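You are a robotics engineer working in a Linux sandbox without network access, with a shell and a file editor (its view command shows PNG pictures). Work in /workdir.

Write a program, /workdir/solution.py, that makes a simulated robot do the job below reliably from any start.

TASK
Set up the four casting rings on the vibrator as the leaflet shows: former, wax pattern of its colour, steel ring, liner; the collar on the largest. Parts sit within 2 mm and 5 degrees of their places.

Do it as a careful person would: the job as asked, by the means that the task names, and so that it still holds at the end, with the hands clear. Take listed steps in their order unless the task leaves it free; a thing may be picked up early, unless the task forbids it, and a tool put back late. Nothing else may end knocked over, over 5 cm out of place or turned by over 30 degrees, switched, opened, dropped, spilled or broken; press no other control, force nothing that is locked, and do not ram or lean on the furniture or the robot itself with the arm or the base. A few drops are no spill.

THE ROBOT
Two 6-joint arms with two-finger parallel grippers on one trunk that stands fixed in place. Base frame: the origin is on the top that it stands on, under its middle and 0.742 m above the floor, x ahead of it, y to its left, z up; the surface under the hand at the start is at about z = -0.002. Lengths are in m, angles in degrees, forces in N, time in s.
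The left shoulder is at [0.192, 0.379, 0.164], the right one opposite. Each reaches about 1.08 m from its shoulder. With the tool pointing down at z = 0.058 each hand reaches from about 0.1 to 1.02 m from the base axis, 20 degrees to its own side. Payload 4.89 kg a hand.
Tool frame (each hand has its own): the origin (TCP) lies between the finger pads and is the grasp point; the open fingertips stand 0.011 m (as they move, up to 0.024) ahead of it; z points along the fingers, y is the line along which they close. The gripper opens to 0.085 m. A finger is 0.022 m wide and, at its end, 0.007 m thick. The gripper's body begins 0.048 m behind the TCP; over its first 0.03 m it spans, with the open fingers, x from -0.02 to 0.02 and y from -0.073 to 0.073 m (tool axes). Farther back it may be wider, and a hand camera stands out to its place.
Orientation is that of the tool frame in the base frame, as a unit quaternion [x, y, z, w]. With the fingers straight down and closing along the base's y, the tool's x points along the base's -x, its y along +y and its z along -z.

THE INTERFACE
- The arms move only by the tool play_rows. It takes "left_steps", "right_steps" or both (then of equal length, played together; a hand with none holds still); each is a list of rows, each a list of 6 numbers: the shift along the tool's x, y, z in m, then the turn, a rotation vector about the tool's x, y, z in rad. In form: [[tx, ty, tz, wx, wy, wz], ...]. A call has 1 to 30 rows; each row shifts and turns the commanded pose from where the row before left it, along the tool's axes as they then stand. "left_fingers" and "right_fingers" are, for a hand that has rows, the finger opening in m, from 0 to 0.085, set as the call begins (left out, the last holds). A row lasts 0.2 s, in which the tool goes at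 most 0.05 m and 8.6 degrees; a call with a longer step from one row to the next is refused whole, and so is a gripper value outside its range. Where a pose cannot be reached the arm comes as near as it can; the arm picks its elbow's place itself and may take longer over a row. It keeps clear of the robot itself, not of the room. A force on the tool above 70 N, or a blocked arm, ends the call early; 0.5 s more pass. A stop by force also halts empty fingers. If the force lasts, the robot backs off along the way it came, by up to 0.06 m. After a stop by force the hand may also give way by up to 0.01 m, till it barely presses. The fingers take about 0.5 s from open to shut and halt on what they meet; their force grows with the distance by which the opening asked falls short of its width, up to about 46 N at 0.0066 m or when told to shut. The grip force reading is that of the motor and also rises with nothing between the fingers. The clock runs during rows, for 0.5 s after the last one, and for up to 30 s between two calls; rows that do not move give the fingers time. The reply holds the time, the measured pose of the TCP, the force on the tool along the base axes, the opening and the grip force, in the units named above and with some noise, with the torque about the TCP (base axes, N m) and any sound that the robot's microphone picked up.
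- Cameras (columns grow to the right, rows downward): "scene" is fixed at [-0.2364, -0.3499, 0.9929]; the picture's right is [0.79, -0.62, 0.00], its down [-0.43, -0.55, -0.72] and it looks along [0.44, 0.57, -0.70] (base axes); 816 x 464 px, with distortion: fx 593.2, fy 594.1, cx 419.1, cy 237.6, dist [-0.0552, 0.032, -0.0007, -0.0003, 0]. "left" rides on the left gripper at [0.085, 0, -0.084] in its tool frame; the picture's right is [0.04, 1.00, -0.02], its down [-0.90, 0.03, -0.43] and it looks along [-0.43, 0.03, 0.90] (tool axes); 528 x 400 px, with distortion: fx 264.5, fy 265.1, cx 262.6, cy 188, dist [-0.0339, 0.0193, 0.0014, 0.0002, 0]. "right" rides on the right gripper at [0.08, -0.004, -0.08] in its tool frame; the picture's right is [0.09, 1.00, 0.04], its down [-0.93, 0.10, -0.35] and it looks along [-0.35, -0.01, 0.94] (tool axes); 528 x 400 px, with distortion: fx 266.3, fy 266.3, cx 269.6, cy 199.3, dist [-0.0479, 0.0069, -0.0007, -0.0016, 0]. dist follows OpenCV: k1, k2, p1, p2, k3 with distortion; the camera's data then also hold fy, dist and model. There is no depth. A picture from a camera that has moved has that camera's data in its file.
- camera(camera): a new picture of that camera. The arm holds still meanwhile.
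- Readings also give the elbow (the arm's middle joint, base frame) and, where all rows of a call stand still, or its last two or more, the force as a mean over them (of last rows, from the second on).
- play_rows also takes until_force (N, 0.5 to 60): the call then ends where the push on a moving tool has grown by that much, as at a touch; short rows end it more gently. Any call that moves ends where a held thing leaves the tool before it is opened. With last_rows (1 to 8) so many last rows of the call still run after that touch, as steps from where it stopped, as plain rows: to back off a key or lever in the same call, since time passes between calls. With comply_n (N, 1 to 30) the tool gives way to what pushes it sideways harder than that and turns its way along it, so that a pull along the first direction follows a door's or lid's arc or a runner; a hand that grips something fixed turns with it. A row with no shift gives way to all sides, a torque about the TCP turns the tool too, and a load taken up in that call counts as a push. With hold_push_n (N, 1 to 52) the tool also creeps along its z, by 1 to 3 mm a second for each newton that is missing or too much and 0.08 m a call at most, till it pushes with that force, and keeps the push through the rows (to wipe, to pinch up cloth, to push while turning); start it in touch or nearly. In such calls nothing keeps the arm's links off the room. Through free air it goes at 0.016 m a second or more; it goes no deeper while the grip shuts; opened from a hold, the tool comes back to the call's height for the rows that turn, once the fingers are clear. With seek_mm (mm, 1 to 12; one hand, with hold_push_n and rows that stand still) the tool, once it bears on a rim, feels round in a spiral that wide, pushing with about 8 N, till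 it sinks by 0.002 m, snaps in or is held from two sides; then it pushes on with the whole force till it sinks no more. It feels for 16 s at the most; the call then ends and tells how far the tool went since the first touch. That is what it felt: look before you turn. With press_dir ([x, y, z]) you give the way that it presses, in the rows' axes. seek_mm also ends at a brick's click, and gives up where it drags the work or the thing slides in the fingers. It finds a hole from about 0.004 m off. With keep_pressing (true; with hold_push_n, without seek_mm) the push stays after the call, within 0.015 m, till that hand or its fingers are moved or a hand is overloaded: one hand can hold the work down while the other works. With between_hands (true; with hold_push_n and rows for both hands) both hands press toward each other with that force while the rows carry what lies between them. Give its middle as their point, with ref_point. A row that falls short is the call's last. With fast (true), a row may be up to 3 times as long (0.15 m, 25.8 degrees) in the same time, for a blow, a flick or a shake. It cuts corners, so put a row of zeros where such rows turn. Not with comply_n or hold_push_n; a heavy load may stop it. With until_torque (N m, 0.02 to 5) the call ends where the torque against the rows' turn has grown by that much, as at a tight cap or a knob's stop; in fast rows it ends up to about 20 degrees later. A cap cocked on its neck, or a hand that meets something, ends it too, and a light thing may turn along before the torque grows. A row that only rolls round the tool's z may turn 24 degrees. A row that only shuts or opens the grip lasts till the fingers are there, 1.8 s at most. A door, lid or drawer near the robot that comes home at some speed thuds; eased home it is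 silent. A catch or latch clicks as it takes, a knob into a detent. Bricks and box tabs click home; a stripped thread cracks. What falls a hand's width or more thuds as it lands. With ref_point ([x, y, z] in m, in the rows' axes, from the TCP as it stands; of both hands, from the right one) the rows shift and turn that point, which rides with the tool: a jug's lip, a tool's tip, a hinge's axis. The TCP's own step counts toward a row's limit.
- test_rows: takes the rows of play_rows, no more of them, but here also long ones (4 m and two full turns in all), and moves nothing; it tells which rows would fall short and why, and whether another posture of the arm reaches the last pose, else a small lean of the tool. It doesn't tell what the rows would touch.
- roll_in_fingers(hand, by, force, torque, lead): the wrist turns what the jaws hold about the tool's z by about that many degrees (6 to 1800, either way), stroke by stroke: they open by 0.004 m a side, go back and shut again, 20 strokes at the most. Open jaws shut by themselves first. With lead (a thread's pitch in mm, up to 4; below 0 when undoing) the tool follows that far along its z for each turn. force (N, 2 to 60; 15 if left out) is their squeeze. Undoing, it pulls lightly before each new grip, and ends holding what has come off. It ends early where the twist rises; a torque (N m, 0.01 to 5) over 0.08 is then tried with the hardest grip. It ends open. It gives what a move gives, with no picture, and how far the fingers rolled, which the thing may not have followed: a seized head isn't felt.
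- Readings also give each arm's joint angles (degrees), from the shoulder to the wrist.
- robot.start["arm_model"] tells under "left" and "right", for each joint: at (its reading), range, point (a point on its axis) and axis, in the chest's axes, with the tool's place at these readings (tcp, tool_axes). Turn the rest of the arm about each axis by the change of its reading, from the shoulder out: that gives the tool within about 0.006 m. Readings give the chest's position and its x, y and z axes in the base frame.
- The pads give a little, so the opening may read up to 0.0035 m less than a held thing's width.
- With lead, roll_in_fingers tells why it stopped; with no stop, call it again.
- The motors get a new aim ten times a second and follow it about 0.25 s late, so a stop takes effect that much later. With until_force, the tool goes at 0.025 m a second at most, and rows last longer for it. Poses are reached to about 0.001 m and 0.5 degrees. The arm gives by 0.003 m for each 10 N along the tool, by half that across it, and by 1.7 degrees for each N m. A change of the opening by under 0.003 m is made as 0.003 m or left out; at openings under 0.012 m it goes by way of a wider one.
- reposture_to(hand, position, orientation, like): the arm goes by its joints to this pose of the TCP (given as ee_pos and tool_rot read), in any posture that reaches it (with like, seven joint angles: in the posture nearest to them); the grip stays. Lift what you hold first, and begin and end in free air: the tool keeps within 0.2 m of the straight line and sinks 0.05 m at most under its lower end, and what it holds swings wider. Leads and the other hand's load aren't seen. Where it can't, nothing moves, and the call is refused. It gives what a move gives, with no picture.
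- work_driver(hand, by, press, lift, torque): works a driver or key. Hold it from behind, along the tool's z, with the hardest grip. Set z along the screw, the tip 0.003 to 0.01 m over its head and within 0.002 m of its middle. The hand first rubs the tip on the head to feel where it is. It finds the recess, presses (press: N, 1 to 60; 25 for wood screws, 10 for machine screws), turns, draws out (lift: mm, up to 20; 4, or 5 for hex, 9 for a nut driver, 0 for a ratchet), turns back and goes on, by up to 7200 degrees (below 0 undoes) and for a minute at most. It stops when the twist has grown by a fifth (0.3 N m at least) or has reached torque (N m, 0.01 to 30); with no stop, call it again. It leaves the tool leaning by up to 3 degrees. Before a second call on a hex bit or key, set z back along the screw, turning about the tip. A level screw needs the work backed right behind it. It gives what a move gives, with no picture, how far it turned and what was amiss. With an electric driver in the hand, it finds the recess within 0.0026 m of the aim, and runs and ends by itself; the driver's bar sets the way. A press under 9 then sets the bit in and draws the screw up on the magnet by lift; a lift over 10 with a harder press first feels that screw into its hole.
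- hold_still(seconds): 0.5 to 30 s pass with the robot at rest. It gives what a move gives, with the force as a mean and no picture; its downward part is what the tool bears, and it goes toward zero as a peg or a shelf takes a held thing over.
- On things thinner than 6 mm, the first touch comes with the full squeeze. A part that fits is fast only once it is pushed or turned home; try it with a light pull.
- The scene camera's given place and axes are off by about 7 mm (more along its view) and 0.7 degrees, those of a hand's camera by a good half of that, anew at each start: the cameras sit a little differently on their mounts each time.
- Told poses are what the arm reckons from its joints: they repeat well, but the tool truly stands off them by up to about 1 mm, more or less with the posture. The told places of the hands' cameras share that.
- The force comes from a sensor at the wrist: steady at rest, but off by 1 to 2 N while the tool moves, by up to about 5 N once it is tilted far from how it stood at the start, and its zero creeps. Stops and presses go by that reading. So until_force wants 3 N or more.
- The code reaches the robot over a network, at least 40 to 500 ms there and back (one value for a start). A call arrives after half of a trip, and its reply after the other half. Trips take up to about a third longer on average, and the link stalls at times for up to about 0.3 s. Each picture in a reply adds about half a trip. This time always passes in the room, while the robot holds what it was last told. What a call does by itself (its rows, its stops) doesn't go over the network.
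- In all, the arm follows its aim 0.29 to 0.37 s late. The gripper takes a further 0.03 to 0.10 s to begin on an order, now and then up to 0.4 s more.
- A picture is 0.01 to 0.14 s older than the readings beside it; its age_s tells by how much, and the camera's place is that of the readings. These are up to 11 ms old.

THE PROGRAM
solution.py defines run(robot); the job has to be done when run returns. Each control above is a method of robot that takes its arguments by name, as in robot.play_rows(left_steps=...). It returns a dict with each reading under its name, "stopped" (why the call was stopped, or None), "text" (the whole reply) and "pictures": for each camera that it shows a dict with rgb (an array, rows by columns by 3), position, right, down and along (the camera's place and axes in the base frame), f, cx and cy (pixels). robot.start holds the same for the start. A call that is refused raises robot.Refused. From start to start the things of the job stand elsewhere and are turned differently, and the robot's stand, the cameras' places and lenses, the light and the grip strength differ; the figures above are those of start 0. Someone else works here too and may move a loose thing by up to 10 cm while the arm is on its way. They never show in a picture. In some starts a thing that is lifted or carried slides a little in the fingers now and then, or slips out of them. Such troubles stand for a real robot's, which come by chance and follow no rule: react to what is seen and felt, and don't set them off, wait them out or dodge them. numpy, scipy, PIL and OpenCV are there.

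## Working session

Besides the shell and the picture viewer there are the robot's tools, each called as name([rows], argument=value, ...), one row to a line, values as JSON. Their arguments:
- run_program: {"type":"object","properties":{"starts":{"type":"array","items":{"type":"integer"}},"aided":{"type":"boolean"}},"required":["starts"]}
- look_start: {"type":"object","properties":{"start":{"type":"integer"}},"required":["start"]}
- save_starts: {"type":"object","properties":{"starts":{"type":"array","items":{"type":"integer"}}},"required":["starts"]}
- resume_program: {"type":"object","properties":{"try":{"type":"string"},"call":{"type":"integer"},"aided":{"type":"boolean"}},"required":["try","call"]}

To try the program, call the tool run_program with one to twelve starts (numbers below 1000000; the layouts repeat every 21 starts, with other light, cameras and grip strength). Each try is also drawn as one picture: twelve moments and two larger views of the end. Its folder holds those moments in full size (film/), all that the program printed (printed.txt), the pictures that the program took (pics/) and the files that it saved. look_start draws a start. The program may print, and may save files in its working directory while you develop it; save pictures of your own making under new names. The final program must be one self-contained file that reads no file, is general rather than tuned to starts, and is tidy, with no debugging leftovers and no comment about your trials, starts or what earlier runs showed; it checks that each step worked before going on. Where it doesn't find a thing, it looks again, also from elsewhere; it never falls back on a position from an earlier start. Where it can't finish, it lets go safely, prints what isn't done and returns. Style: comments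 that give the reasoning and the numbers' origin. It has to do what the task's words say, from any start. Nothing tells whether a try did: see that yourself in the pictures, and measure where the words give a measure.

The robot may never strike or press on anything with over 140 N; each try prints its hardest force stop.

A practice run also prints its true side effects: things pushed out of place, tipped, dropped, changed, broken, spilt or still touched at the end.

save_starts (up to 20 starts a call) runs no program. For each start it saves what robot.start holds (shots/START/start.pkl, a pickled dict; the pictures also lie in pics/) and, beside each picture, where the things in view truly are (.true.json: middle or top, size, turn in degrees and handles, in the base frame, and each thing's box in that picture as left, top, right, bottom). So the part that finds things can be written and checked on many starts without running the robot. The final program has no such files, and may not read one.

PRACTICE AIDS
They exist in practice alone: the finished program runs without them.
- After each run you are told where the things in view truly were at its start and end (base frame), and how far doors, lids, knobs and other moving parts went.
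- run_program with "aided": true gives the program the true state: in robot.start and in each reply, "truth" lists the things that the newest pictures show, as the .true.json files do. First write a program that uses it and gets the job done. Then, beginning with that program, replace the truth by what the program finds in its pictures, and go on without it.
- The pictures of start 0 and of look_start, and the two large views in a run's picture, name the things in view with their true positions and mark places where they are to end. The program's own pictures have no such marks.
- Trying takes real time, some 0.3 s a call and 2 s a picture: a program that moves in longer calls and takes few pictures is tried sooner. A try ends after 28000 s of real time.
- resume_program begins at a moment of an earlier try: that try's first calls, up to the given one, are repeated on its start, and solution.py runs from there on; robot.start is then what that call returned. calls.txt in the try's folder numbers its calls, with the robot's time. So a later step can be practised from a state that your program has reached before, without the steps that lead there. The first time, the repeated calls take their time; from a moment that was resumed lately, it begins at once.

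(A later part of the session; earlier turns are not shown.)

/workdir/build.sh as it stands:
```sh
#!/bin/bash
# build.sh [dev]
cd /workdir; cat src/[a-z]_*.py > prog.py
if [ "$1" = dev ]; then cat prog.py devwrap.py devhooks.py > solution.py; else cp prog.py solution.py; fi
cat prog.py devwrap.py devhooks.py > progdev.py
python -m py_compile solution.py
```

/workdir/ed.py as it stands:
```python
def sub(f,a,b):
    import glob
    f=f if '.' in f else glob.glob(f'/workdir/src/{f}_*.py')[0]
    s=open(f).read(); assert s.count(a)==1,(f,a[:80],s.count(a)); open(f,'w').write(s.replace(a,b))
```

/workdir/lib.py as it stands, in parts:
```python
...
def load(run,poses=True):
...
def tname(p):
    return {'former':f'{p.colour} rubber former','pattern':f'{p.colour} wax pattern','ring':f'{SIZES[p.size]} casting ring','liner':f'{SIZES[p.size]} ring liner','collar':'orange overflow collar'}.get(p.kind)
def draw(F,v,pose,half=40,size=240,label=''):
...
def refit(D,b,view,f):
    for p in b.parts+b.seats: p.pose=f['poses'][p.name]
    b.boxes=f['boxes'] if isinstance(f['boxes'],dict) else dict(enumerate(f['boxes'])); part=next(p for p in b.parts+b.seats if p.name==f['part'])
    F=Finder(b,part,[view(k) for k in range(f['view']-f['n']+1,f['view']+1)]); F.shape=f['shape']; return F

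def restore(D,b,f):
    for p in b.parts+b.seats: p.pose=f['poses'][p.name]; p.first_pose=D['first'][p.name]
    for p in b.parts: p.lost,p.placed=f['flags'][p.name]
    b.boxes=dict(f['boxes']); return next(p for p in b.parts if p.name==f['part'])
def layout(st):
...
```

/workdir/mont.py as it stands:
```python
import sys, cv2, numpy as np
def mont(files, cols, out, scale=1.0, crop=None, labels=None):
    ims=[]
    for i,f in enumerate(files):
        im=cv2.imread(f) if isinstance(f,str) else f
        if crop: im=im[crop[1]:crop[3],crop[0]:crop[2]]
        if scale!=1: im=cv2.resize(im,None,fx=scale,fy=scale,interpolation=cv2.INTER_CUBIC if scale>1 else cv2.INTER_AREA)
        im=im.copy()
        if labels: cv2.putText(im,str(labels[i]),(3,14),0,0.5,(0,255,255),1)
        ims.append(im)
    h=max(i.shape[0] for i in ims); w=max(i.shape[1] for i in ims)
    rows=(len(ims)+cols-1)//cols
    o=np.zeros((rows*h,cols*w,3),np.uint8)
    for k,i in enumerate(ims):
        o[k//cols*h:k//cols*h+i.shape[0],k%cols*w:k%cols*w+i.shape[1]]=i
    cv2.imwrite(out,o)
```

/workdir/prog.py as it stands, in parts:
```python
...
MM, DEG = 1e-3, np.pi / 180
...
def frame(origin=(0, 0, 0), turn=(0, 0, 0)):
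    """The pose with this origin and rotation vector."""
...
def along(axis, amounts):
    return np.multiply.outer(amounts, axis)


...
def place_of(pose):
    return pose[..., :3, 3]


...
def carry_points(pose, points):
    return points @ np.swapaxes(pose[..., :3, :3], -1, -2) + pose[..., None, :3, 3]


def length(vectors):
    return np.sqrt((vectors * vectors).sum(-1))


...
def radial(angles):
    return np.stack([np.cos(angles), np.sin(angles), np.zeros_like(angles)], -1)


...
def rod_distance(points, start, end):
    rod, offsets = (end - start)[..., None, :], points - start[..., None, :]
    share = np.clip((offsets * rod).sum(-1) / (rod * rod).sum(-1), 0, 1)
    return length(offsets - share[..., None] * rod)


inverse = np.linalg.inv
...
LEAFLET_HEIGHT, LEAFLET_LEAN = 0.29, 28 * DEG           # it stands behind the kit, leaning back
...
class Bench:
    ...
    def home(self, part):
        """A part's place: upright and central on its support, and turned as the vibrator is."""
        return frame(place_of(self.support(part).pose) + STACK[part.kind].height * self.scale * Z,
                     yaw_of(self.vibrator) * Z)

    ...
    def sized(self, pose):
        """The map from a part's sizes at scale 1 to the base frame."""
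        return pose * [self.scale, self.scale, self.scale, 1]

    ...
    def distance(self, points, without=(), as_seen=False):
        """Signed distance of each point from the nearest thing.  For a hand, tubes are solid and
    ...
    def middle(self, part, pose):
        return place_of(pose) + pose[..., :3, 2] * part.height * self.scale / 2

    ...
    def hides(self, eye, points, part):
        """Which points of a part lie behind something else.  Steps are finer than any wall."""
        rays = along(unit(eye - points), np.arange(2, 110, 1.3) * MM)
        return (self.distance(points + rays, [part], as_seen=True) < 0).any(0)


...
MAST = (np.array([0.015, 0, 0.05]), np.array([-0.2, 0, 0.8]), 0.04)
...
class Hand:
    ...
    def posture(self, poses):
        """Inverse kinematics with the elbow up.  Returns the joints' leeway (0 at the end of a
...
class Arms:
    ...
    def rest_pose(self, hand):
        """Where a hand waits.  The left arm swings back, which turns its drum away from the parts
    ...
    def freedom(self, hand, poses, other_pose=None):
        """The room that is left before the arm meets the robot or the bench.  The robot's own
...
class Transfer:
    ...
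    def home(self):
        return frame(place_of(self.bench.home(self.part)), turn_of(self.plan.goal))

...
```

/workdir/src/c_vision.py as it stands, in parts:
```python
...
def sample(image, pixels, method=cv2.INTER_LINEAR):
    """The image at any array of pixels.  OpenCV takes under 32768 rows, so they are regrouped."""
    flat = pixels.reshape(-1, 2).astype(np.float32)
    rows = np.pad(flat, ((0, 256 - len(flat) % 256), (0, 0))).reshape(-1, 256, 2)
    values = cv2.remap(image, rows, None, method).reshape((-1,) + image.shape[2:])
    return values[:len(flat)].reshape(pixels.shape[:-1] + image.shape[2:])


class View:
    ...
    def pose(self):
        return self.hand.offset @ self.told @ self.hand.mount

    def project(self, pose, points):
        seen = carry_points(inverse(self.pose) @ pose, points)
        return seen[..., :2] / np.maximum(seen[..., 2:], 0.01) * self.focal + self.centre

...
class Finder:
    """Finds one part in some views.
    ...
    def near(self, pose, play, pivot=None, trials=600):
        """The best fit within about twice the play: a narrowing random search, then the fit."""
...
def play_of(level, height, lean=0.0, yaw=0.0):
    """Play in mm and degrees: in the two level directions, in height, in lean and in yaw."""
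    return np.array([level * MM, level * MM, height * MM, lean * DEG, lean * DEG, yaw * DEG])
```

View /workdir/runs/018_start18/film.png

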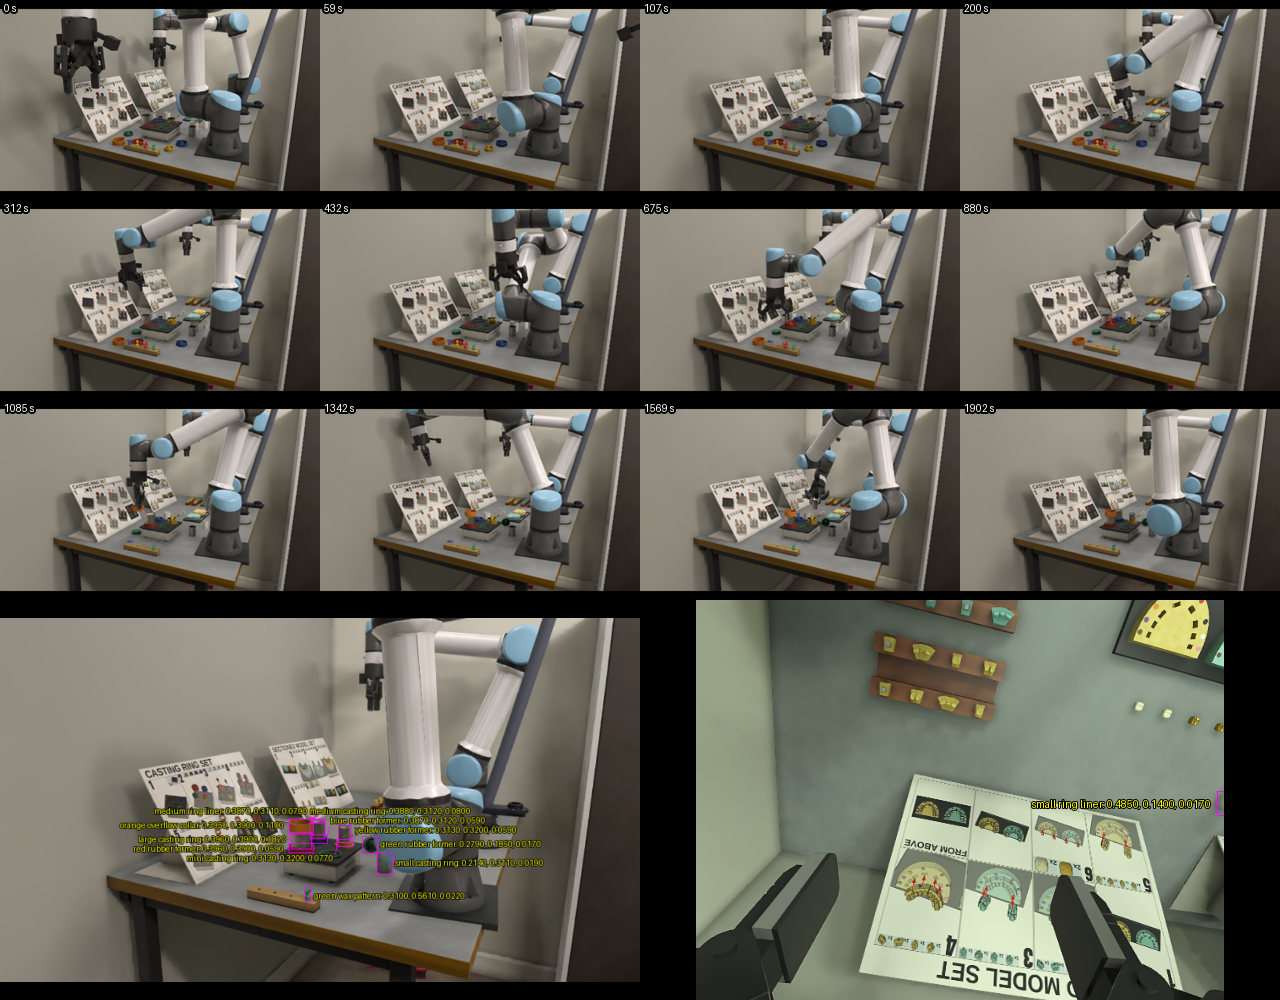

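```bash
cd /workdir && ls runs/018_start18/film runs/018_start9/film; cat > t25.py <<'E'
from lib import *
for st in (17,18,9,20):
    D,b,arms,view=load(f'018_start{st}')
    for i,(n,kw,o) in enumerate(D['calls']):
        if n=='play_rows' and isinstance(o,dict) and o['stopped'] and 'blocked' in o['stopped']:
            h=arms.hands[0 if 'left_steps' in kw else 1]; h.link.readings=o
            rods=h.posture(h.pose)[2]
            print(st,i,h.name,o['stopped'][30:90],'\n   elbow',(rods[5][0]*1000).round(),'cuff',(rods[5][1]*1000).round(),'knee',(rods[6][1]*1000).round(),'wrist',(rods[7][1]*1000).round(),'cam',(place_of(h.pose@h.camera)*1000).round(), 'mast gap', [round(1000*(rod_distance(np.linspace(a,b_,20),*MAST[:2]).min()-r)) for a,b_,r in rods[5:]])
E
python t25.py
```

```text
runs/018_start18/film:
00_0s.png
01_59s.png
02_107s.png
03_200s.png
04_312s.png
05_432s.png
06_675s.png
07_880s.png
08_1085s.png
09_1342s.png
10_1569s.png
11_1902s.png

runs/018_start9/film:
00_0s.png
01_56s.png
02_103s.png
03_196s.png
04_306s.png
05_428s.png
06_657s.png
07_862s.png
08_1066s.png
09_1323s.png
10_1552s.png
11_1867s.png
17 663 left  the arm was blocked; the commanded pose is now the measured 
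   elbow [215. 401. 559.] cuff [606. 372. 556.] knee [597. 245. 556.] wrist [688. 238. 515.] cam [547. 235. 399.] mast gap [481, 700, 686, 716]
17 1218 left  the arm was blocked (hand on something outside); the comman 
   elbow [215. 401. 559.] cuff [606. 371. 558.] knee [596. 245. 558.] wrist [687. 238. 516.] cam [544. 235. 402.] mast gap [481, 700, 687, 715]
18 316 left  the arm was blocked (hand on something outside); the comman 
   elbow [230. 422. 553.] cuff [621. 442. 577.] knee [628. 315. 577.] wrist [725. 320. 553.] cam [625. 254. 421.] mast gap [505, 759, 743, 795]
18 667 left  the arm was blocked (hand on something outside); the comman 
   elbow [231. 422. 553.] cuff [622. 442. 578.] knee [629. 315. 578.] wrist [726. 320. 554.] cam [627. 255. 421.] mast gap [506, 760, 744, 797]
18 950 left  the arm was blocked (hand on something outside); the comman 
   elbow [231. 421. 553.] cuff [622. 441. 577.] knee [628. 314. 577.] wrist [725. 319. 552.] cam [626. 253. 420.] mast gap [506, 759, 743, 795]
18 1315 right : the arm was blocked (forearm on something outside); the co 
   elbow [  12. -481.  582.] cuff [ 210. -179.  429.] knee [ 104. -109.  429.] wrist [152. -36. 477.] cam [260.  64. 377.] mast gap [302, 179, 177, 210]
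9 1108 right : the arm was blocked (forearm on something outside); the co 
   elbow [  -4. -489.  579.] cuff [ 232. -194.  473.] knee [ 133. -115.  473.] wrist [194. -38. 492.] cam [335. -84. 391.] mast gap [338, 217, 213, 252]
9 1163 right : the arm was blocked (forearm on something outside); the co 
   elbow [ -11. -482.  578.] cuff [ 256. -212.  482.] knee [ 166. -123.  482.] wrist [235. -54. 505.] cam [360. -49. 376.] mast gap [365, 252, 245, 300]
9 1221 right : the arm was blocked (forearm on something outside); the co 
   elbow [  -4. -481.  580.] cuff [ 249. -197.  485.] knee [ 154. -112.  485.] wrist [219. -39. 506.] cam [343. -36. 376.] mast gap [353, 237, 231, 283]
20 655 right : the arm was blocked (forearm on something outside); the co 
   elbow [   9. -501.  578.] cuff [ 192. -159.  522.] knee [ 80. -99. 522.] wrist [128. -10. 524.] cam [105. -87. 364.] mast gap [300, 177, 177, 175]
```

```bash
cd /workdir && export OMP_NUM_THREADS=1 && cat > t26.py <<'E'
from lib import *
import json
for st in range(21):
    T={}
    for f in glob.glob(f'shots/{st}/pics/*.true.json'):
        J=json.load(open(f)); J=J if isinstance(J,list) else J.get('things',J)
        for t in J: T[t['name']]=t
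    if st==0: print(list(T)); print(next(iter(T.values())))
    v=[t for n,t in T.items() if 'vibrator' in n]; l=[t for n,t in T.items() if 'leaflet' in n]
    print(st,[(np.round(t['centre'][:2],3).tolist(),t['yaw']) for t in v+l])
E
python t26.py
```

```text
['red rubber former', 'red wax pattern', 'large casting ring', 'large ring liner', 'blue rubber former', 'blue wax pattern', 'medium casting ring', 'medium ring liner', 'green rubber former', 'green wax pattern', 'small casting ring', 'small ring liner', 'yellow rubber former', 'yellow wax pattern', 'mini casting ring', 'mini ring liner']
{'name': 'red rubber former', 'centre': [0.433, 0.449, 0.008], 'size': [0.062, 0.062, 0.02], 'yaw': -98.0, 'tilt': 0, 'foot_top_z': [-0.002, 0.018], 'box': [-20, 150, -2, 185]}
0 []
1 []
2 []
3 []
4 []
5 []
6 []
7 []
8 []
9 []
10 []
11 []
12 []
13 []
14 []
15 []
16 []
17 []
18 []
19 []
20 []
```

```bash
cd /workdir && export OMP_NUM_THREADS=1 && python - <<'E'
from ed import sub
sub('b','''LEAFLET_HEIGHT, LEAFLET_LEAN = 0.29, 28 * DEG           # it stands behind the kit, leaning back
''','''LEAFLET_HEIGHT, LEAFLET_LEAN = 0.29, 28 * DEG           # it stands behind the kit, leaning back
LEAFLET_DEPTH = 0.18                                    # with its stand; the wall is right behind
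SIDE_WALL = (frame(-1.52 * Y), np.array([2, 1, 2]))     # it begins beside the right arm's foot plate
''')
sub('b','''        self.zones = [(frame(), np.array([2, 2, LEAFLET_HEIGHT]))]''','''        self.zones = [(frame(), np.array([2, 2, LEAFLET_HEIGHT])), SIDE_WALL]''')
sub('b','''        """Keep out of a slab that leans back from so far behind the vibrator's middle."""
        half = np.array([0.15, 1.0, LEAFLET_HEIGHT / 2 / np.cos(LEAFLET_LEAN)])
        self.zones = [(self.vibrator @ frame(behind * X, LEAFLET_LEAN * Y) @ frame(half * (X + Z)), half)]
''','''        """Keep out of a slab that leans back from so far behind the vibrator's middle, and out of
        the walls."""
        half = np.array([0.15, 1.0, LEAFLET_HEIGHT / 2 / np.cos(LEAFLET_LEAN)])
        self.zones = [(self.vibrator @ frame(behind * X, LEAFLET_LEAN * Y) @ frame(half * (X + Z)), half),
                      (self.vibrator @ frame((behind + LEAFLET_DEPTH + 1) * X), np.array([1, 2, 2])), SIDE_WALL]
''')
sub('e','''        room = np.minimum(np.min(gaps, 0) - 0.022, self.bench.distance(wrist).min(-1) - 0.075)
''','''        joints = np.concatenate([wrist, rods[5][0][..., None, :]], -2)
        room = np.minimum(np.min(gaps, 0) - 0.022, self.bench.distance(joints).min(-1) - 0.075)
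''')
sub('f','(0.3, -0.1), (0.5, 0.2), (0.5, 0.0)):','(0.3, -0.1), (0.42, 0.2), (0.42, 0.0)):')
E
bash build.sh dev; cat t6.py; python - <<'E'
from lib import *
b,arms=layout(16)
for h in arms.hands:
    for p in (h.pose,arms.rest_pose(h)): print(h.name,h.posture(p)[2][5][0],arms.freedom(h,p))
E
```

```text
from lib import *
for st in map(int,sys.argv[1:]):
    b,arms=layout(st); t0=time.time()
    P=Planner(arms); out=[]; cur=arms.hands[0]; arms.resting=lambda h:h is not cur
    for p in b.parts:
        pl=next(iter(P.plans(p,b.home(p))),None)
        if pl: cur=pl.hand
        out.append('NONE' if pl is None else f"{pl.hand.name[0]}{180-lean_of(pl.grip)/DEG:.0f}"+(f"p{pl.pinch[0]*1000:.0f}" if pl.pinch[0] else '')+(f"w{pl.width*1000:.0f}y{wrapped(yaw_of(pl.goal)-yaw_of(b.vibrator))/DEG:.0f}" if p.kind=='pattern' else '')+('F' if arms.rest_pose(arms.hands[0])[0,3]>0 else ''))
        p.pose=b.home(p); p.placed=True
    print(st,round(time.time()-t0),' '.join(out))
left [0.07 0.43 0.59] 0.1
left [0.11 0.41 0.59] 0.1
right [ 0.16 -0.33  0.57] 0.1
right [-0.09 -0.4   0.56] -0.01153134211766109
```

```bash
cd /workdir && export OMP_NUM_THREADS=1 && python - <<'E'
from lib import *
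b,arms=layout(16)
h=arms.hands[1]; p=arms.rest_pose(h)
lee,roll,rods=h.posture(p); print(lee,roll/DEG, h.shoulder)
for r in rods: print(r, b.distance(np.array([r[0],r[1]])))
print(b.zones)
E
```

```text
5.599987958157311 -5.654712475661333 [ 0.06 -0.42  0.16]
(array([ 0.06, -0.42,  0.04]), array([ 0.06, -0.42,  0.05]), 0.075) [0.05 0.06]
(array([ 0.06, -0.42,  0.06]), array([ 0.06, -0.42,  0.18]), 0.054) [0.07 0.1 ]
(array([ 0.06, -0.42,  0.16]), array([ 0.08, -0.26,  0.16]), 0.054) [0.1  0.17]
(array([ 0.07, -0.28,  0.16]), array([-0.08, -0.27,  0.56]), 0.064) [0.17 0.25]
(array([-0.08, -0.27,  0.56]), array([-0.09, -0.4 ,  0.56]), 0.055) [0.25 0.12]
(array([-0.09, -0.4 ,  0.56]), array([ 0.3 , -0.44,  0.61]), 0.04) [0.12 0.08]
(array([ 0.3 , -0.46,  0.61]), array([ 0.31, -0.31,  0.61]), 0.04) [0.06 0.21]
(array([ 0.29, -0.31,  0.61]), array([ 0.41, -0.32,  0.61]), 0.04) [0.21 0.2 ]
(array([ 0.41, -0.32,  0.63]), array([ 0.41, -0.32,  0.52]), 0.04) [0.2 0.2]
[(array([[ 0.88, -0.05,  0.47,  0.7 ],
       [ 0.04,  1.  ,  0.02,  0.41],
       [-0.47,  0.  ,  0.88,  0.07],
       [ 0.  ,  0.  ,  0.  ,  1.  ]]), array([0.15, 1.  , 0.16])), (array([[ 1.  , -0.05,  0.  ,  1.67],
       [ 0.05,  1.  ,  0.  ,  0.46],
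       [ 0.  ,  0.  ,  1.  , -0.01],
       [ 0.  ,  0.  ,  0.  ,  1.  ]]), array([1, 2, 2])), (array([[ 1.  ,  0.  ,  0.  , -0.  ],
       [ 0.  ,  1.  ,  0.  , -1.52],
       [ 0.  ,  0.  ,  1.  , -0.  ],
       [ 0.  ,  0.  ,  0.  ,  1.  ]]), array([2, 1, 2]))]
```

```bash
cd /workdir && export OMP_NUM_THREADS=1 && python - <<'E'
from ed import sub
sub('e','offset, yaw = [0.35, 0.1, 0.2], 0','offset, yaw = [0.33, 0.17, 0.2], 0')
E
bash build.sh dev; (python t6.py 1 2 3 4 5 6 8 > tmp/t6a.txt &  python t6.py 10 11 12 13 14 15 16 > tmp/t6b.txt; wait); cat tmp/t6a.txt tmp/t6b.txt; python - <<'E'
from lib import *
b,arms=layout(16)
h=arms.hands[1]; print(arms.freedom(h,arms.rest_pose(h)))
E
grep -n -B12 -A3 "not where it was seen" runs/018_start18/out.txt | cut -c1-150 | head -70
```

```text
1 67 l8 l0 l24p-7 l0 l0w12y0 l0w20y0 l0w20y0 l0w22y0 l0 r8 r0 l0 r0 r8 r0 l0 l0
2 61 l8 l0 r16p4 l0 l0w11y0 l8w19y0 l0w19y0 l0w21y0 l0 l0 r0 l0 r0 l0 l0 l0 l0
3 63 r8 l0 r8 l0 l0w11y0 l8w19y0 l0w19y0 l0w21y0 l0 r8 r0 l0 r0 r0 r0 l0 l0
4 61 r8 l0 l16 l0 l0w10y0 l0w18y0 l0w17y0 l0w20y0 l0 r8 r0 l0 l0 l0 l0 l0 l0
5 62 r0 l0 r8 r0 l0w11y0 l16w19y0 l0w19y0 l8w21y0 l0 r0 r0 r0 r0 r0 r0 r0 l0
6 61 l0 l0 r8 l0 l0w11y0 l8w18y0 l0w18y0 l0w21y0 l0 r16 r0 l0 l0 l0 l0 l0 l0
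8 58 l8 l0 l24p7 l0 l0w12y0 l8w20y0 l0w20y0 l0w22y0 l0 r0 r0 l0 l0 l0 l0 l0 l0
10 65 r0 l0 l24 l0 l0w10y0 l0w17y0 l0w17y0 l0w19y0 l0 r0 r0 l0 l0 l0 l0 l0 l0
11 62 l8 l8 l24p4 l0 l0w11y0 l8w19y0 l0w19y0F l0w21y0F l0F l24F l0F l0F l8F l8F l0F l0F l0F
12 65 l8 l0 r16 l0 l0w10y0 l8w18y0 l0w18y0 l0w20y0 l0 r16 r0 l0 r0 r0 r0 r8 l0
13 60 l0 l0 l16 l0 l0w10y0 l0w17y0 l0w17y0 l0w19y0 l0 l0 r0 l0 r0 l0 l0 l8 l0
14 64 l0 l0 l8 l0 l0w11y0 l0w18y0 l0w18y0 l0w20y0 l0 r0 r0 l0 r0 r0 r0 l0 l0
15 60 r16 l0 l24p4 l0 l0w11y0 l8w19y0 l0w19y0 l0w21y0 l0 r0 r0 l0 r0 r0 r0 r8 l0
16 61 l16 l8 l34p-7 l0 l0w11y0 l16w19y0F l0w19y0F l8w21y0F l0F l16F l8F l0F l8F l16F l0F l0F l0F
0.0166184362782162
15-  PRACTICE DROP [429. 387.  74.]
16-  held v30 former m 0.00 [0.  0.2 0. ][ 0.2  0.  -0. ] T[ 44.8  -3.6 -77.7] tilt 180 yaw 10.0
17-  held v30 former m 0.07 [-0.   0.1 -6.7][ 0.1 -0.1  0. ] T[ 44.8  -3.5 -71. ] tilt 180 yaw 10.0
18-  held v30 former m 0.13 [-3.  -0.5 -7.2][-0.5 24.6 -0.1] T[ 49.2  -4.6 -71.5] tilt 180 yaw 10.0
19-The small green former: it slipped out of the fingers.
20-  see  v33 former m 0.93 [0.3 0.3 0.2][ 0.  -0.2  0. ] T[-0.  -0.1 -0.1] tilt 0 yaw 22.0
21-  REVIEW lost: []
22-  measure#0 v39 m 0.34 [321. 397.  53.] lean 173
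23-  measure#1 v48 m 0.53 [474. 384.   8.] lean 179
24-  SEARCH#0 small green former True placed False [474. 384.   8.] 179  T[474. 384.   5.] tilt 180 age 0 cpu 8
25-== small green former left w 42.7 tilt 145 pinch 0 lean 179->90 yaw 119->-52 call 232 t 348.2
26-  see  v49 former m 0.43 [ 0.1 -0.1  0.4][-0.6 -0.7  0. ] T[ -0.    0.2 -19. ] tilt 180 yaw 10.0
27:The small green former: it is not where it was seen.
28-  measure#2 v61 m 0.49 [474. 384.   6.] lean 3
29-The small green former: stopped in row 12 (left hand): the arm was blocked (hand on something outside); the commanded pose is now the measured one.
30-== medium blue former right w 48.7 tilt 8 pinch 0 lean 0->0 yaw 144->144 call 324 t 466.9
--
169-  see  v192 former m 0.86 [ 0.2  0.3 -0. ][ 0.  0. -0.] T[-0.  -0.9  0.2] tilt 0 yaw 12.0
170-  held v193 pattern m 0.36 [ 0.  -0.3  0. ][ 0.1 -0.   0.1] T[ 0.  -1.3 -0.9] tilt 3 yaw -6.0
171-  held v193 pattern m 0.37 [ 0.  -0.3 -0. ][ 0.3 -0.   0.3] T[ 0.1 -1.3 -0.9] tilt 3 yaw -6.0
172-  held v193 pattern m 0.33 [ 1.7 -0.2 -0.2][-0.2  0.2  0.4] T[-0.2 -2.9 -0.7] tilt 3 yaw -6.0
173-  insert True #0 height -0.2 mouth 7.5 stops []
174-  see  v195 pattern m 0.61 [0.1 0.  0.2][ 0.1 -0.3 -0.9] T[-0.  -1.9 -1.3] tilt 0 yaw -6.0
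175-  see  v195 pattern m 0.60 [0.2 0.2 0.2][ 0.5 -0.7 -1.8] T[-0.1 -1.9 -1.3] tilt 0 yaw -6.0
176-  measure#11 v201 m 0.58 [452. 177.  11.] lean 90
177-  measure#12 v204 m 0.33 [300.  88.   0.] lean 90
178-  SEARCH#6 mini steel ring True placed False [452. 177.  11.] 90  T[452. 177.  10.] tilt 90 age 0 cpu 8
179-== mini steel ring left w 28.8 tilt 55 pinch 0 lean 90->0 yaw 144->114 call 1039 t 1471.5
180-  see  v205 ring m 0.39 [2.  2.4 0.3][-0.2 -0.3  0.8] T[ -1.9  -2.2 -15.4] tilt 90 yaw -35.0
181:The mini steel ring: it is not where it was seen.
182-  measure#13 v211 m 0.51 [552. -20.   4.] lean 90
183-  measure#14 v214 m 0.56 [452. 177.  11.] lean 89
184-  SEARCH#7 mini steel ring True placed False [452. 177.  11.] 89  T[452. 177.  10.] tilt 90 age 0 cpu 7
```

```bash
cd /workdir && export OMP_NUM_THREADS=1 && cat t19.py; cat > t27.py <<'E'
from lib import *
ims=[]
for run,k in [a.split(':') for a in sys.argv[1:]]:
    D,b,arms,view=load(run); f=D['measures'][int(k)]; part=restore(D,b,f)
    vs=[view(i) for i in range(f['view']-f['n'],f['view'])][:3]
    F=Finder(b,part,vs)
    for v in vs:
        ims.append(draw(F,v,f['got'],half=55,size=300,label=f"{k} {Finder(b,part,[v]).near(f['got'],play_of(.3,.3)).match:.2f}"))
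    while len(ims)%3: ims.append(0*ims[0])
mont(ims,'tmp/m.png',3) if mont.__code__.co_argcount>2 else None
E
cat mont.py; python t27.py 018_start18:1 018_start18:14 018_start9:9; grep -n "measure#" runs/018_start9/out.txt
```

```text
from lib import *
ims=[]
for run,name,vs in (('017_start11','mini white liner',(97,98,99,100)),('017_start11','small white liner',(108,109)),('017_start16','mini yellow pattern',(46,47,48)),('017_start12','mini yellow pattern',(46,47,48))):
    D,b,arms,view=load(run)
    f=[f for f in D['fits'] if f['part']==name and f['view'] in vs][0]
    F=refit(D,b,view,f)
    for k in vs:
        v=view(k); G=Finder(b,F.part,[v]); s=G.near(f['pose'],play_of(.5,.5),trials=60)
        ims.append(draw(G,v,s.pose,half=50,size=280,label=f'{run[4:]} v{k} m{s.match:.2f} seen{s.seen:.2f}'))
mont(ims,4,'tmp/m.png')
import sys, cv2, numpy as np
def mont(files, cols, out, scale=1.0, crop=None, labels=None):
    ims=[]
    for i,f in enumerate(files):
        im=cv2.imread(f) if isinstance(f,str) else f
        if crop: im=im[crop[1]:crop[3],crop[0]:crop[2]]
        if scale!=1: im=cv2.resize(im,None,fx=scale,fy=scale,interpolation=cv2.INTER_CUBIC if scale>1 else cv2.INTER_AREA)
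        im=im.copy()
        if labels: cv2.putText(im,str(labels[i]),(3,14),0,0.5,(0,255,255),1)
        ims.append(im)
    h=max(i.shape[0] for i in ims); w=max(i.shape[1] for i in ims)
    rows=(len(ims)+cols-1)//cols
    o=np.zeros((rows*h,cols*w,3),np.uint8)
    for k,i in enumerate(ims):
        o[k//cols*h:k//cols*h+i.shape[0],k%cols*w:k%cols*w+i.shape[1]]=i
    cv2.imwrite(out,o)
60:  measure#0 v57 m 0.76 [298. 336.  71.] lean 1
61:  measure#1 v60 m 0.53 [320. 312.  62.] lean 10
105:  measure#2 v84 m 0.64 [474. 297.   2.] lean 83
106:  measure#3 v87 m 0.42 [471. 304.  11.] lean 169
163:  measure#4 v123 m 0.96 [210. 194.  17.] lean 0
178:  measure#5 v135 m 0.79 [173. 236.   9.] lean 89
192:  measure#6 v147 m 0.96 [225. 237.  16.] lean 0
219:  measure#7 v164 m 0.97 [335. 395.  87.] lean 0
226:  measure#8 v172 m 0.48 [337. 395.  90.] lean 11
227:  measure#9 v175 m 0.92 [408. 333.  89.] lean 33
255:  measure#10 v192 m 0.60 [335. 396.  83.] lean 0
257:  measure#11 v201 m 0.43 [576. 201.   4.] lean 89
266:  measure#12 v210 m 0.31 [580. 304.  20.] lean 86
267:  measure#13 v213 m 0.22 [577. 251.  29.] lean 65
276:  measure#14 v222 m 0.25 [580. 309.  23.] lean 66
277:  measure#15 v225 m 0.23 [573. 254.  17.] lean 89Traceback (most recent call last):
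  File "/workdir/t27.py", line 10, in <module>
    mont(ims,'tmp/m.png',3) if mont.__code__.co_argcount>2 else None
    ~~~~^^^^^^^^^^^^^^^^^^^
  File "/workdir/mont.py", line 12, in mont
    rows=(len(ims)+cols-1)//cols
          ~~~~~~~~^~~~~
TypeError: unsupported operand type(s) for +: 'int' and 'str'
```

```bash
cd /workdir && export OMP_NUM_THREADS=1 && sed -i "s#^mont(ims.*#mont(ims,6,'tmp/m.png')#; s/size=300/size=230/" t27.py && python t27.py 018_start18:1 018_start18:14 018_start9:7 018_start9:10 018_start18:13 018_start9:2
```

```text
(no output)
```

View /workdir/tmp/m.png

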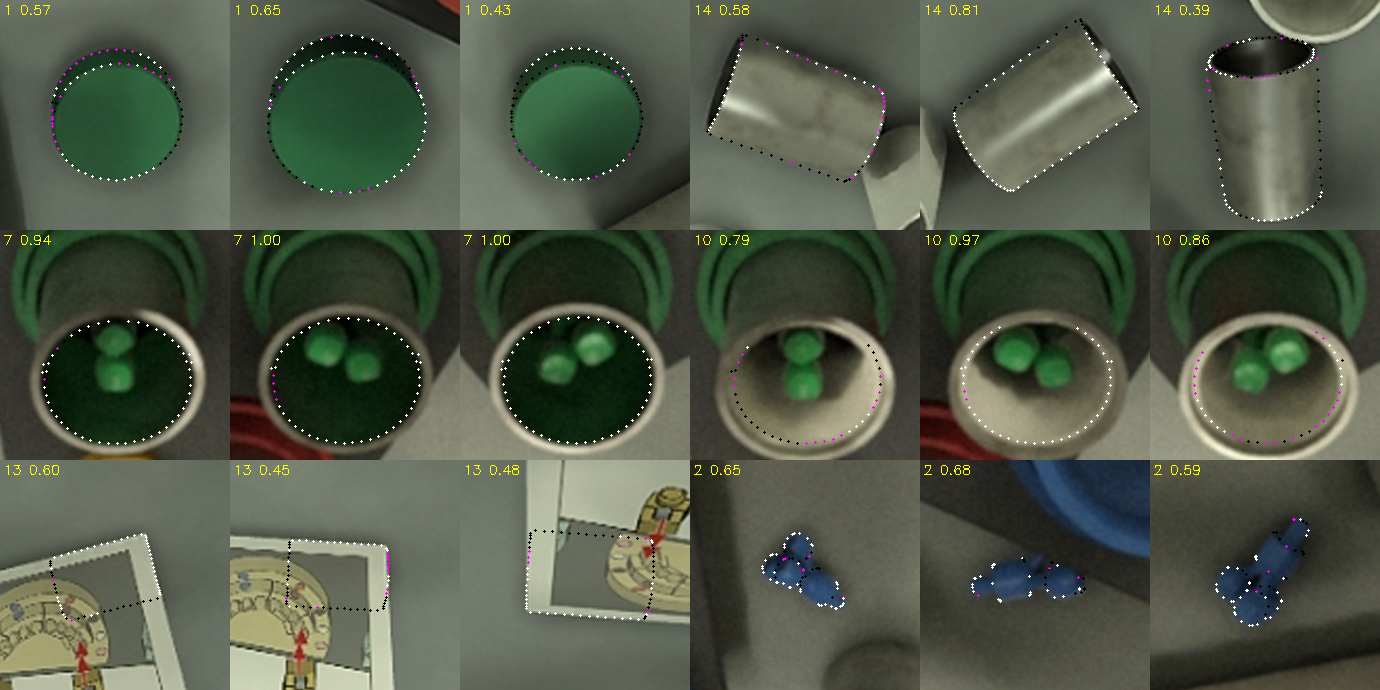

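```bash
cd /workdir && export OMP_NUM_THREADS=1 && cat > t28.py <<'E'
from lib import *
def pale(b,part,pose,v):
    pts=carry_points(b.sized(pose),((part.radius-part.wall)*radial(np.arange(24)*np.pi/12)+along(Z,part.height-np.array([3,7,11])*MM)[:,None]).reshape(-1,3))
    px=v.project(np.eye(4),pts); ok=(sample(v.free,px)>.99)&~b.hides(place_of(v.pose),pts,part)
    if ok.sum()<5: return None
    h=sample(v.hsv.astype(np.float32),px[ok]); val=v.hsv[...,2]
    return np.percentile(h[:,2],70)/np.percentile(val,99),np.percentile(h[:,2],70)/np.median(val),np.median(h[:,1]),ok.sum()
R={'loose':[],'home':[],'empty':[],'ring':[]}
for run in sys.argv[2:]:
    D,b,arms,view=load(run); done=set()
    for f in D['fits']:
        if f['n']>2 or (f['view'],f['part']) in done or f['pivot'] is not None: continue
        if not('liner' in f['part'] or 'ring' in f['part']): continue
        done.add((f['view'],f['part']))
        F=refit(D,b,view,f); p=F.part; v=F.views[-1]
        athome=length(place_of(f['pose'])-place_of(b.home(p)))<.005
        liner=next(q for q in b.parts if q.kind=='liner' and q.size==p.size)
        if p.kind=='liner':
            if f['match']<.45 and not athome: continue
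            key='home' if athome else 'loose'; pose=f['pose'] if athome else f['got']
        else:
            t=v.truth.get(tname(liner))
            if f['match']<.5 or (t and length(np.array(t['centre'])-b.middle(p,f['got']))<.03): continue
            key='empty' if athome else 'ring'; pose=p.pose=f['got']; 
        r=pale(b,liner,pose,v)
        if r: R[key].append(r+(run,f['view'],p.size))
pickle.dump(R,open(sys.argv[1],'wb'))
E
(python t28.py tmp/a.pkl 017_start{2,11,12,14,15,16} 018_start7 & python t28.py tmp/b.pkl 018_start{9,16,17,18,19,20}; wait); python - <<'E'
import pickle,numpy as np
np.set_printoptions(precision=2,suppress=True)
A,B=[pickle.load(open(f'tmp/{x}.pkl','rb')) for x in 'ab']
for k in A:
    r=A[k]+B[k]; a=np.array([x[:4] for x in r]); print(k,len(r))
    for c in range(3): print('  ',np.percentile(a[:,c],[0,5,25,50,75,95,100]))
    s=sorted(r,key=lambda x:x[0]*(1 if k in('home','loose') else -1))[:5]; print([ (np.round(x[:3],2).tolist(),*x[4:]) for x in s])
E
```

```text
Traceback (most recent call last):
  File "/workdir/t28.py", line 11, in <module>
    for f in D['fits']:
             ~^^^^^^^^
KeyError: 'fits'
Traceback (most recent call last):
  File "<stdin>", line 3, in <module>
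FileNotFoundError: [Errno 2] No such file or directory: 'tmp/a.pkl'
```

```bash
cd /workdir && export OMP_NUM_THREADS=1 && sed -i "s/D\['fits'\]/D.get('fits',[])/" t28.py && python t28.py tmp/a.pkl 017_start{2,11,12,14,15,16} 018_start7; cat > t29.py <<'E'
import pickle,numpy as np
np.set_printoptions(precision=2,suppress=True)
A,B=[pickle.load(open(f'tmp/{x}.pkl','rb')) for x in 'ab']
for k in A:
    r=A[k]+B[k]; a=np.array([x[:4] for x in r]); print(k,len(r))
    for c in range(3): print('  ',np.percentile(a[:,c],[0,5,25,50,75,95,100]))
    s=sorted(r,key=lambda x:x[0]*(1 if k in('home','loose') else -1))[:5]; print([ (np.round(np.float64(x[:3]),2).tolist(),x[4][2:],*x[5:]) for x in s])
E
python t29.py
```

```text
loose 95
   [0.45 0.55 0.67 0.78 0.89 1.01 1.1 ]
   [0.93 0.96 1.09 1.29 1.45 1.71 2.35]
   [0.05 0.06 0.07 0.08 0.11 0.12 0.15]
[([0.45, 0.94, 0.09], '8_start7', 155, 3), ([0.48, 1.22, 0.07], '8_start7', 206, 2), ([0.48, 1.24, 0.06], '8_start7', 214, 2), ([0.55, 1.02, 0.08], '8_start19', 191, 1), ([0.55, 1.33, 0.1], '8_start9', 177, 2)]
home 36
   [0.22 0.38 0.65 0.75 0.82 0.92 1.14]
   [0.56 0.79 1.14 1.37 1.56 1.75 1.89]
   [0.04 0.05 0.07 0.09 0.14 0.28 0.52]
[([0.22, 0.56, 0.52], '8_start9', 166, 2), ([0.26, 0.61, 0.51], '8_start9', 165, 2), ([0.42, 1.15, 0.09], '7_start11', 109, 2), ([0.48, 0.85, 0.14], '7_start11', 98, 3), ([0.54, 0.96, 0.09], '7_start14', 103, 2)]
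empty 74
   [0.14 0.2  0.27 0.32 0.45 0.54 0.69]
   [0.33 0.43 0.52 0.64 0.89 1.08 1.3 ]
   [0.3  0.47 0.57 0.67 0.78 0.9  0.92]
[([0.69, 1.3, 0.5], '8_start7', 241, 0), ([0.62, 0.89, 0.56], '8_start19', 153, 3), ([0.62, 0.91, 0.75], '8_start19', 155, 3), ([0.55, 0.98, 0.3], '7_start14', 101, 2), ([0.53, 0.89, 0.77], '7_start12', 101, 3)]
ring 94
   [0.13 0.16 0.2  0.25 0.3  0.42 0.54]
   [0.23 0.29 0.36 0.47 0.58 0.72 0.87]
   [0.02 0.03 0.05 0.08 0.11 0.14 0.2 ]
[([0.54, 0.75, 0.02], '8_start7', 106, 1), ([0.47, 0.8, 0.05], '7_start11', 70, 3), ([0.45, 0.61, 0.04], '7_start11', 88, 0), ([0.44, 0.62, 0.03], '8_start20', 100, 2), ([0.44, 0.63, 0.04], '8_start20', 106, 1)]
```

```bash
cd /workdir && export OMP_NUM_THREADS=1 && cat > t30.py <<'E'
from lib import *
ims=[]
for run in sys.argv[1:]:
    D,b,arms,view=load(run)
    n=D['fits'][0]['view']; vs=[view(k) for k in range(n-7,n)]
    xs,ys=np.meshgrid(np.arange(.38,-.22,-.002),np.arange(.42,-.42,-.002),indexing='ij')
    P=carry_points(b.vibrator,np.stack([xs,ys,0*xs],-1).reshape(-1,3))
    best=np.full(len(P),1e9); im=np.zeros((len(P),3))
    for v in vs:
        px=v.project(np.eye(4),P); d=np.where(sample(v.free,px)>.9,length(P-place_of(v.pose)),1e9); m=d<best; best[m]=d[m]; im[m]=sample(v.rgb,px)[m]
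    im=im.reshape(xs.shape+(3,))[...,::-1].astype(np.uint8).copy()
    far=max(place_of(inverse(b.vibrator)@D['first'][p.name])[0]+p.radius for p in b.parts)+.015
    r=int((.38-min(far,.21))/.002); cv2.line(im,(0,r),(420,r),(0,0,255),1); cv2.putText(im,run,(3,290),0,.5,(0,255,255),1)
    ims.append(im)
mont(ims,3,'tmp/m.png')
E
python t30.py 018_start{7,9,11,16,17,18,19,20} 017_start12
```

```text
(no output)
```

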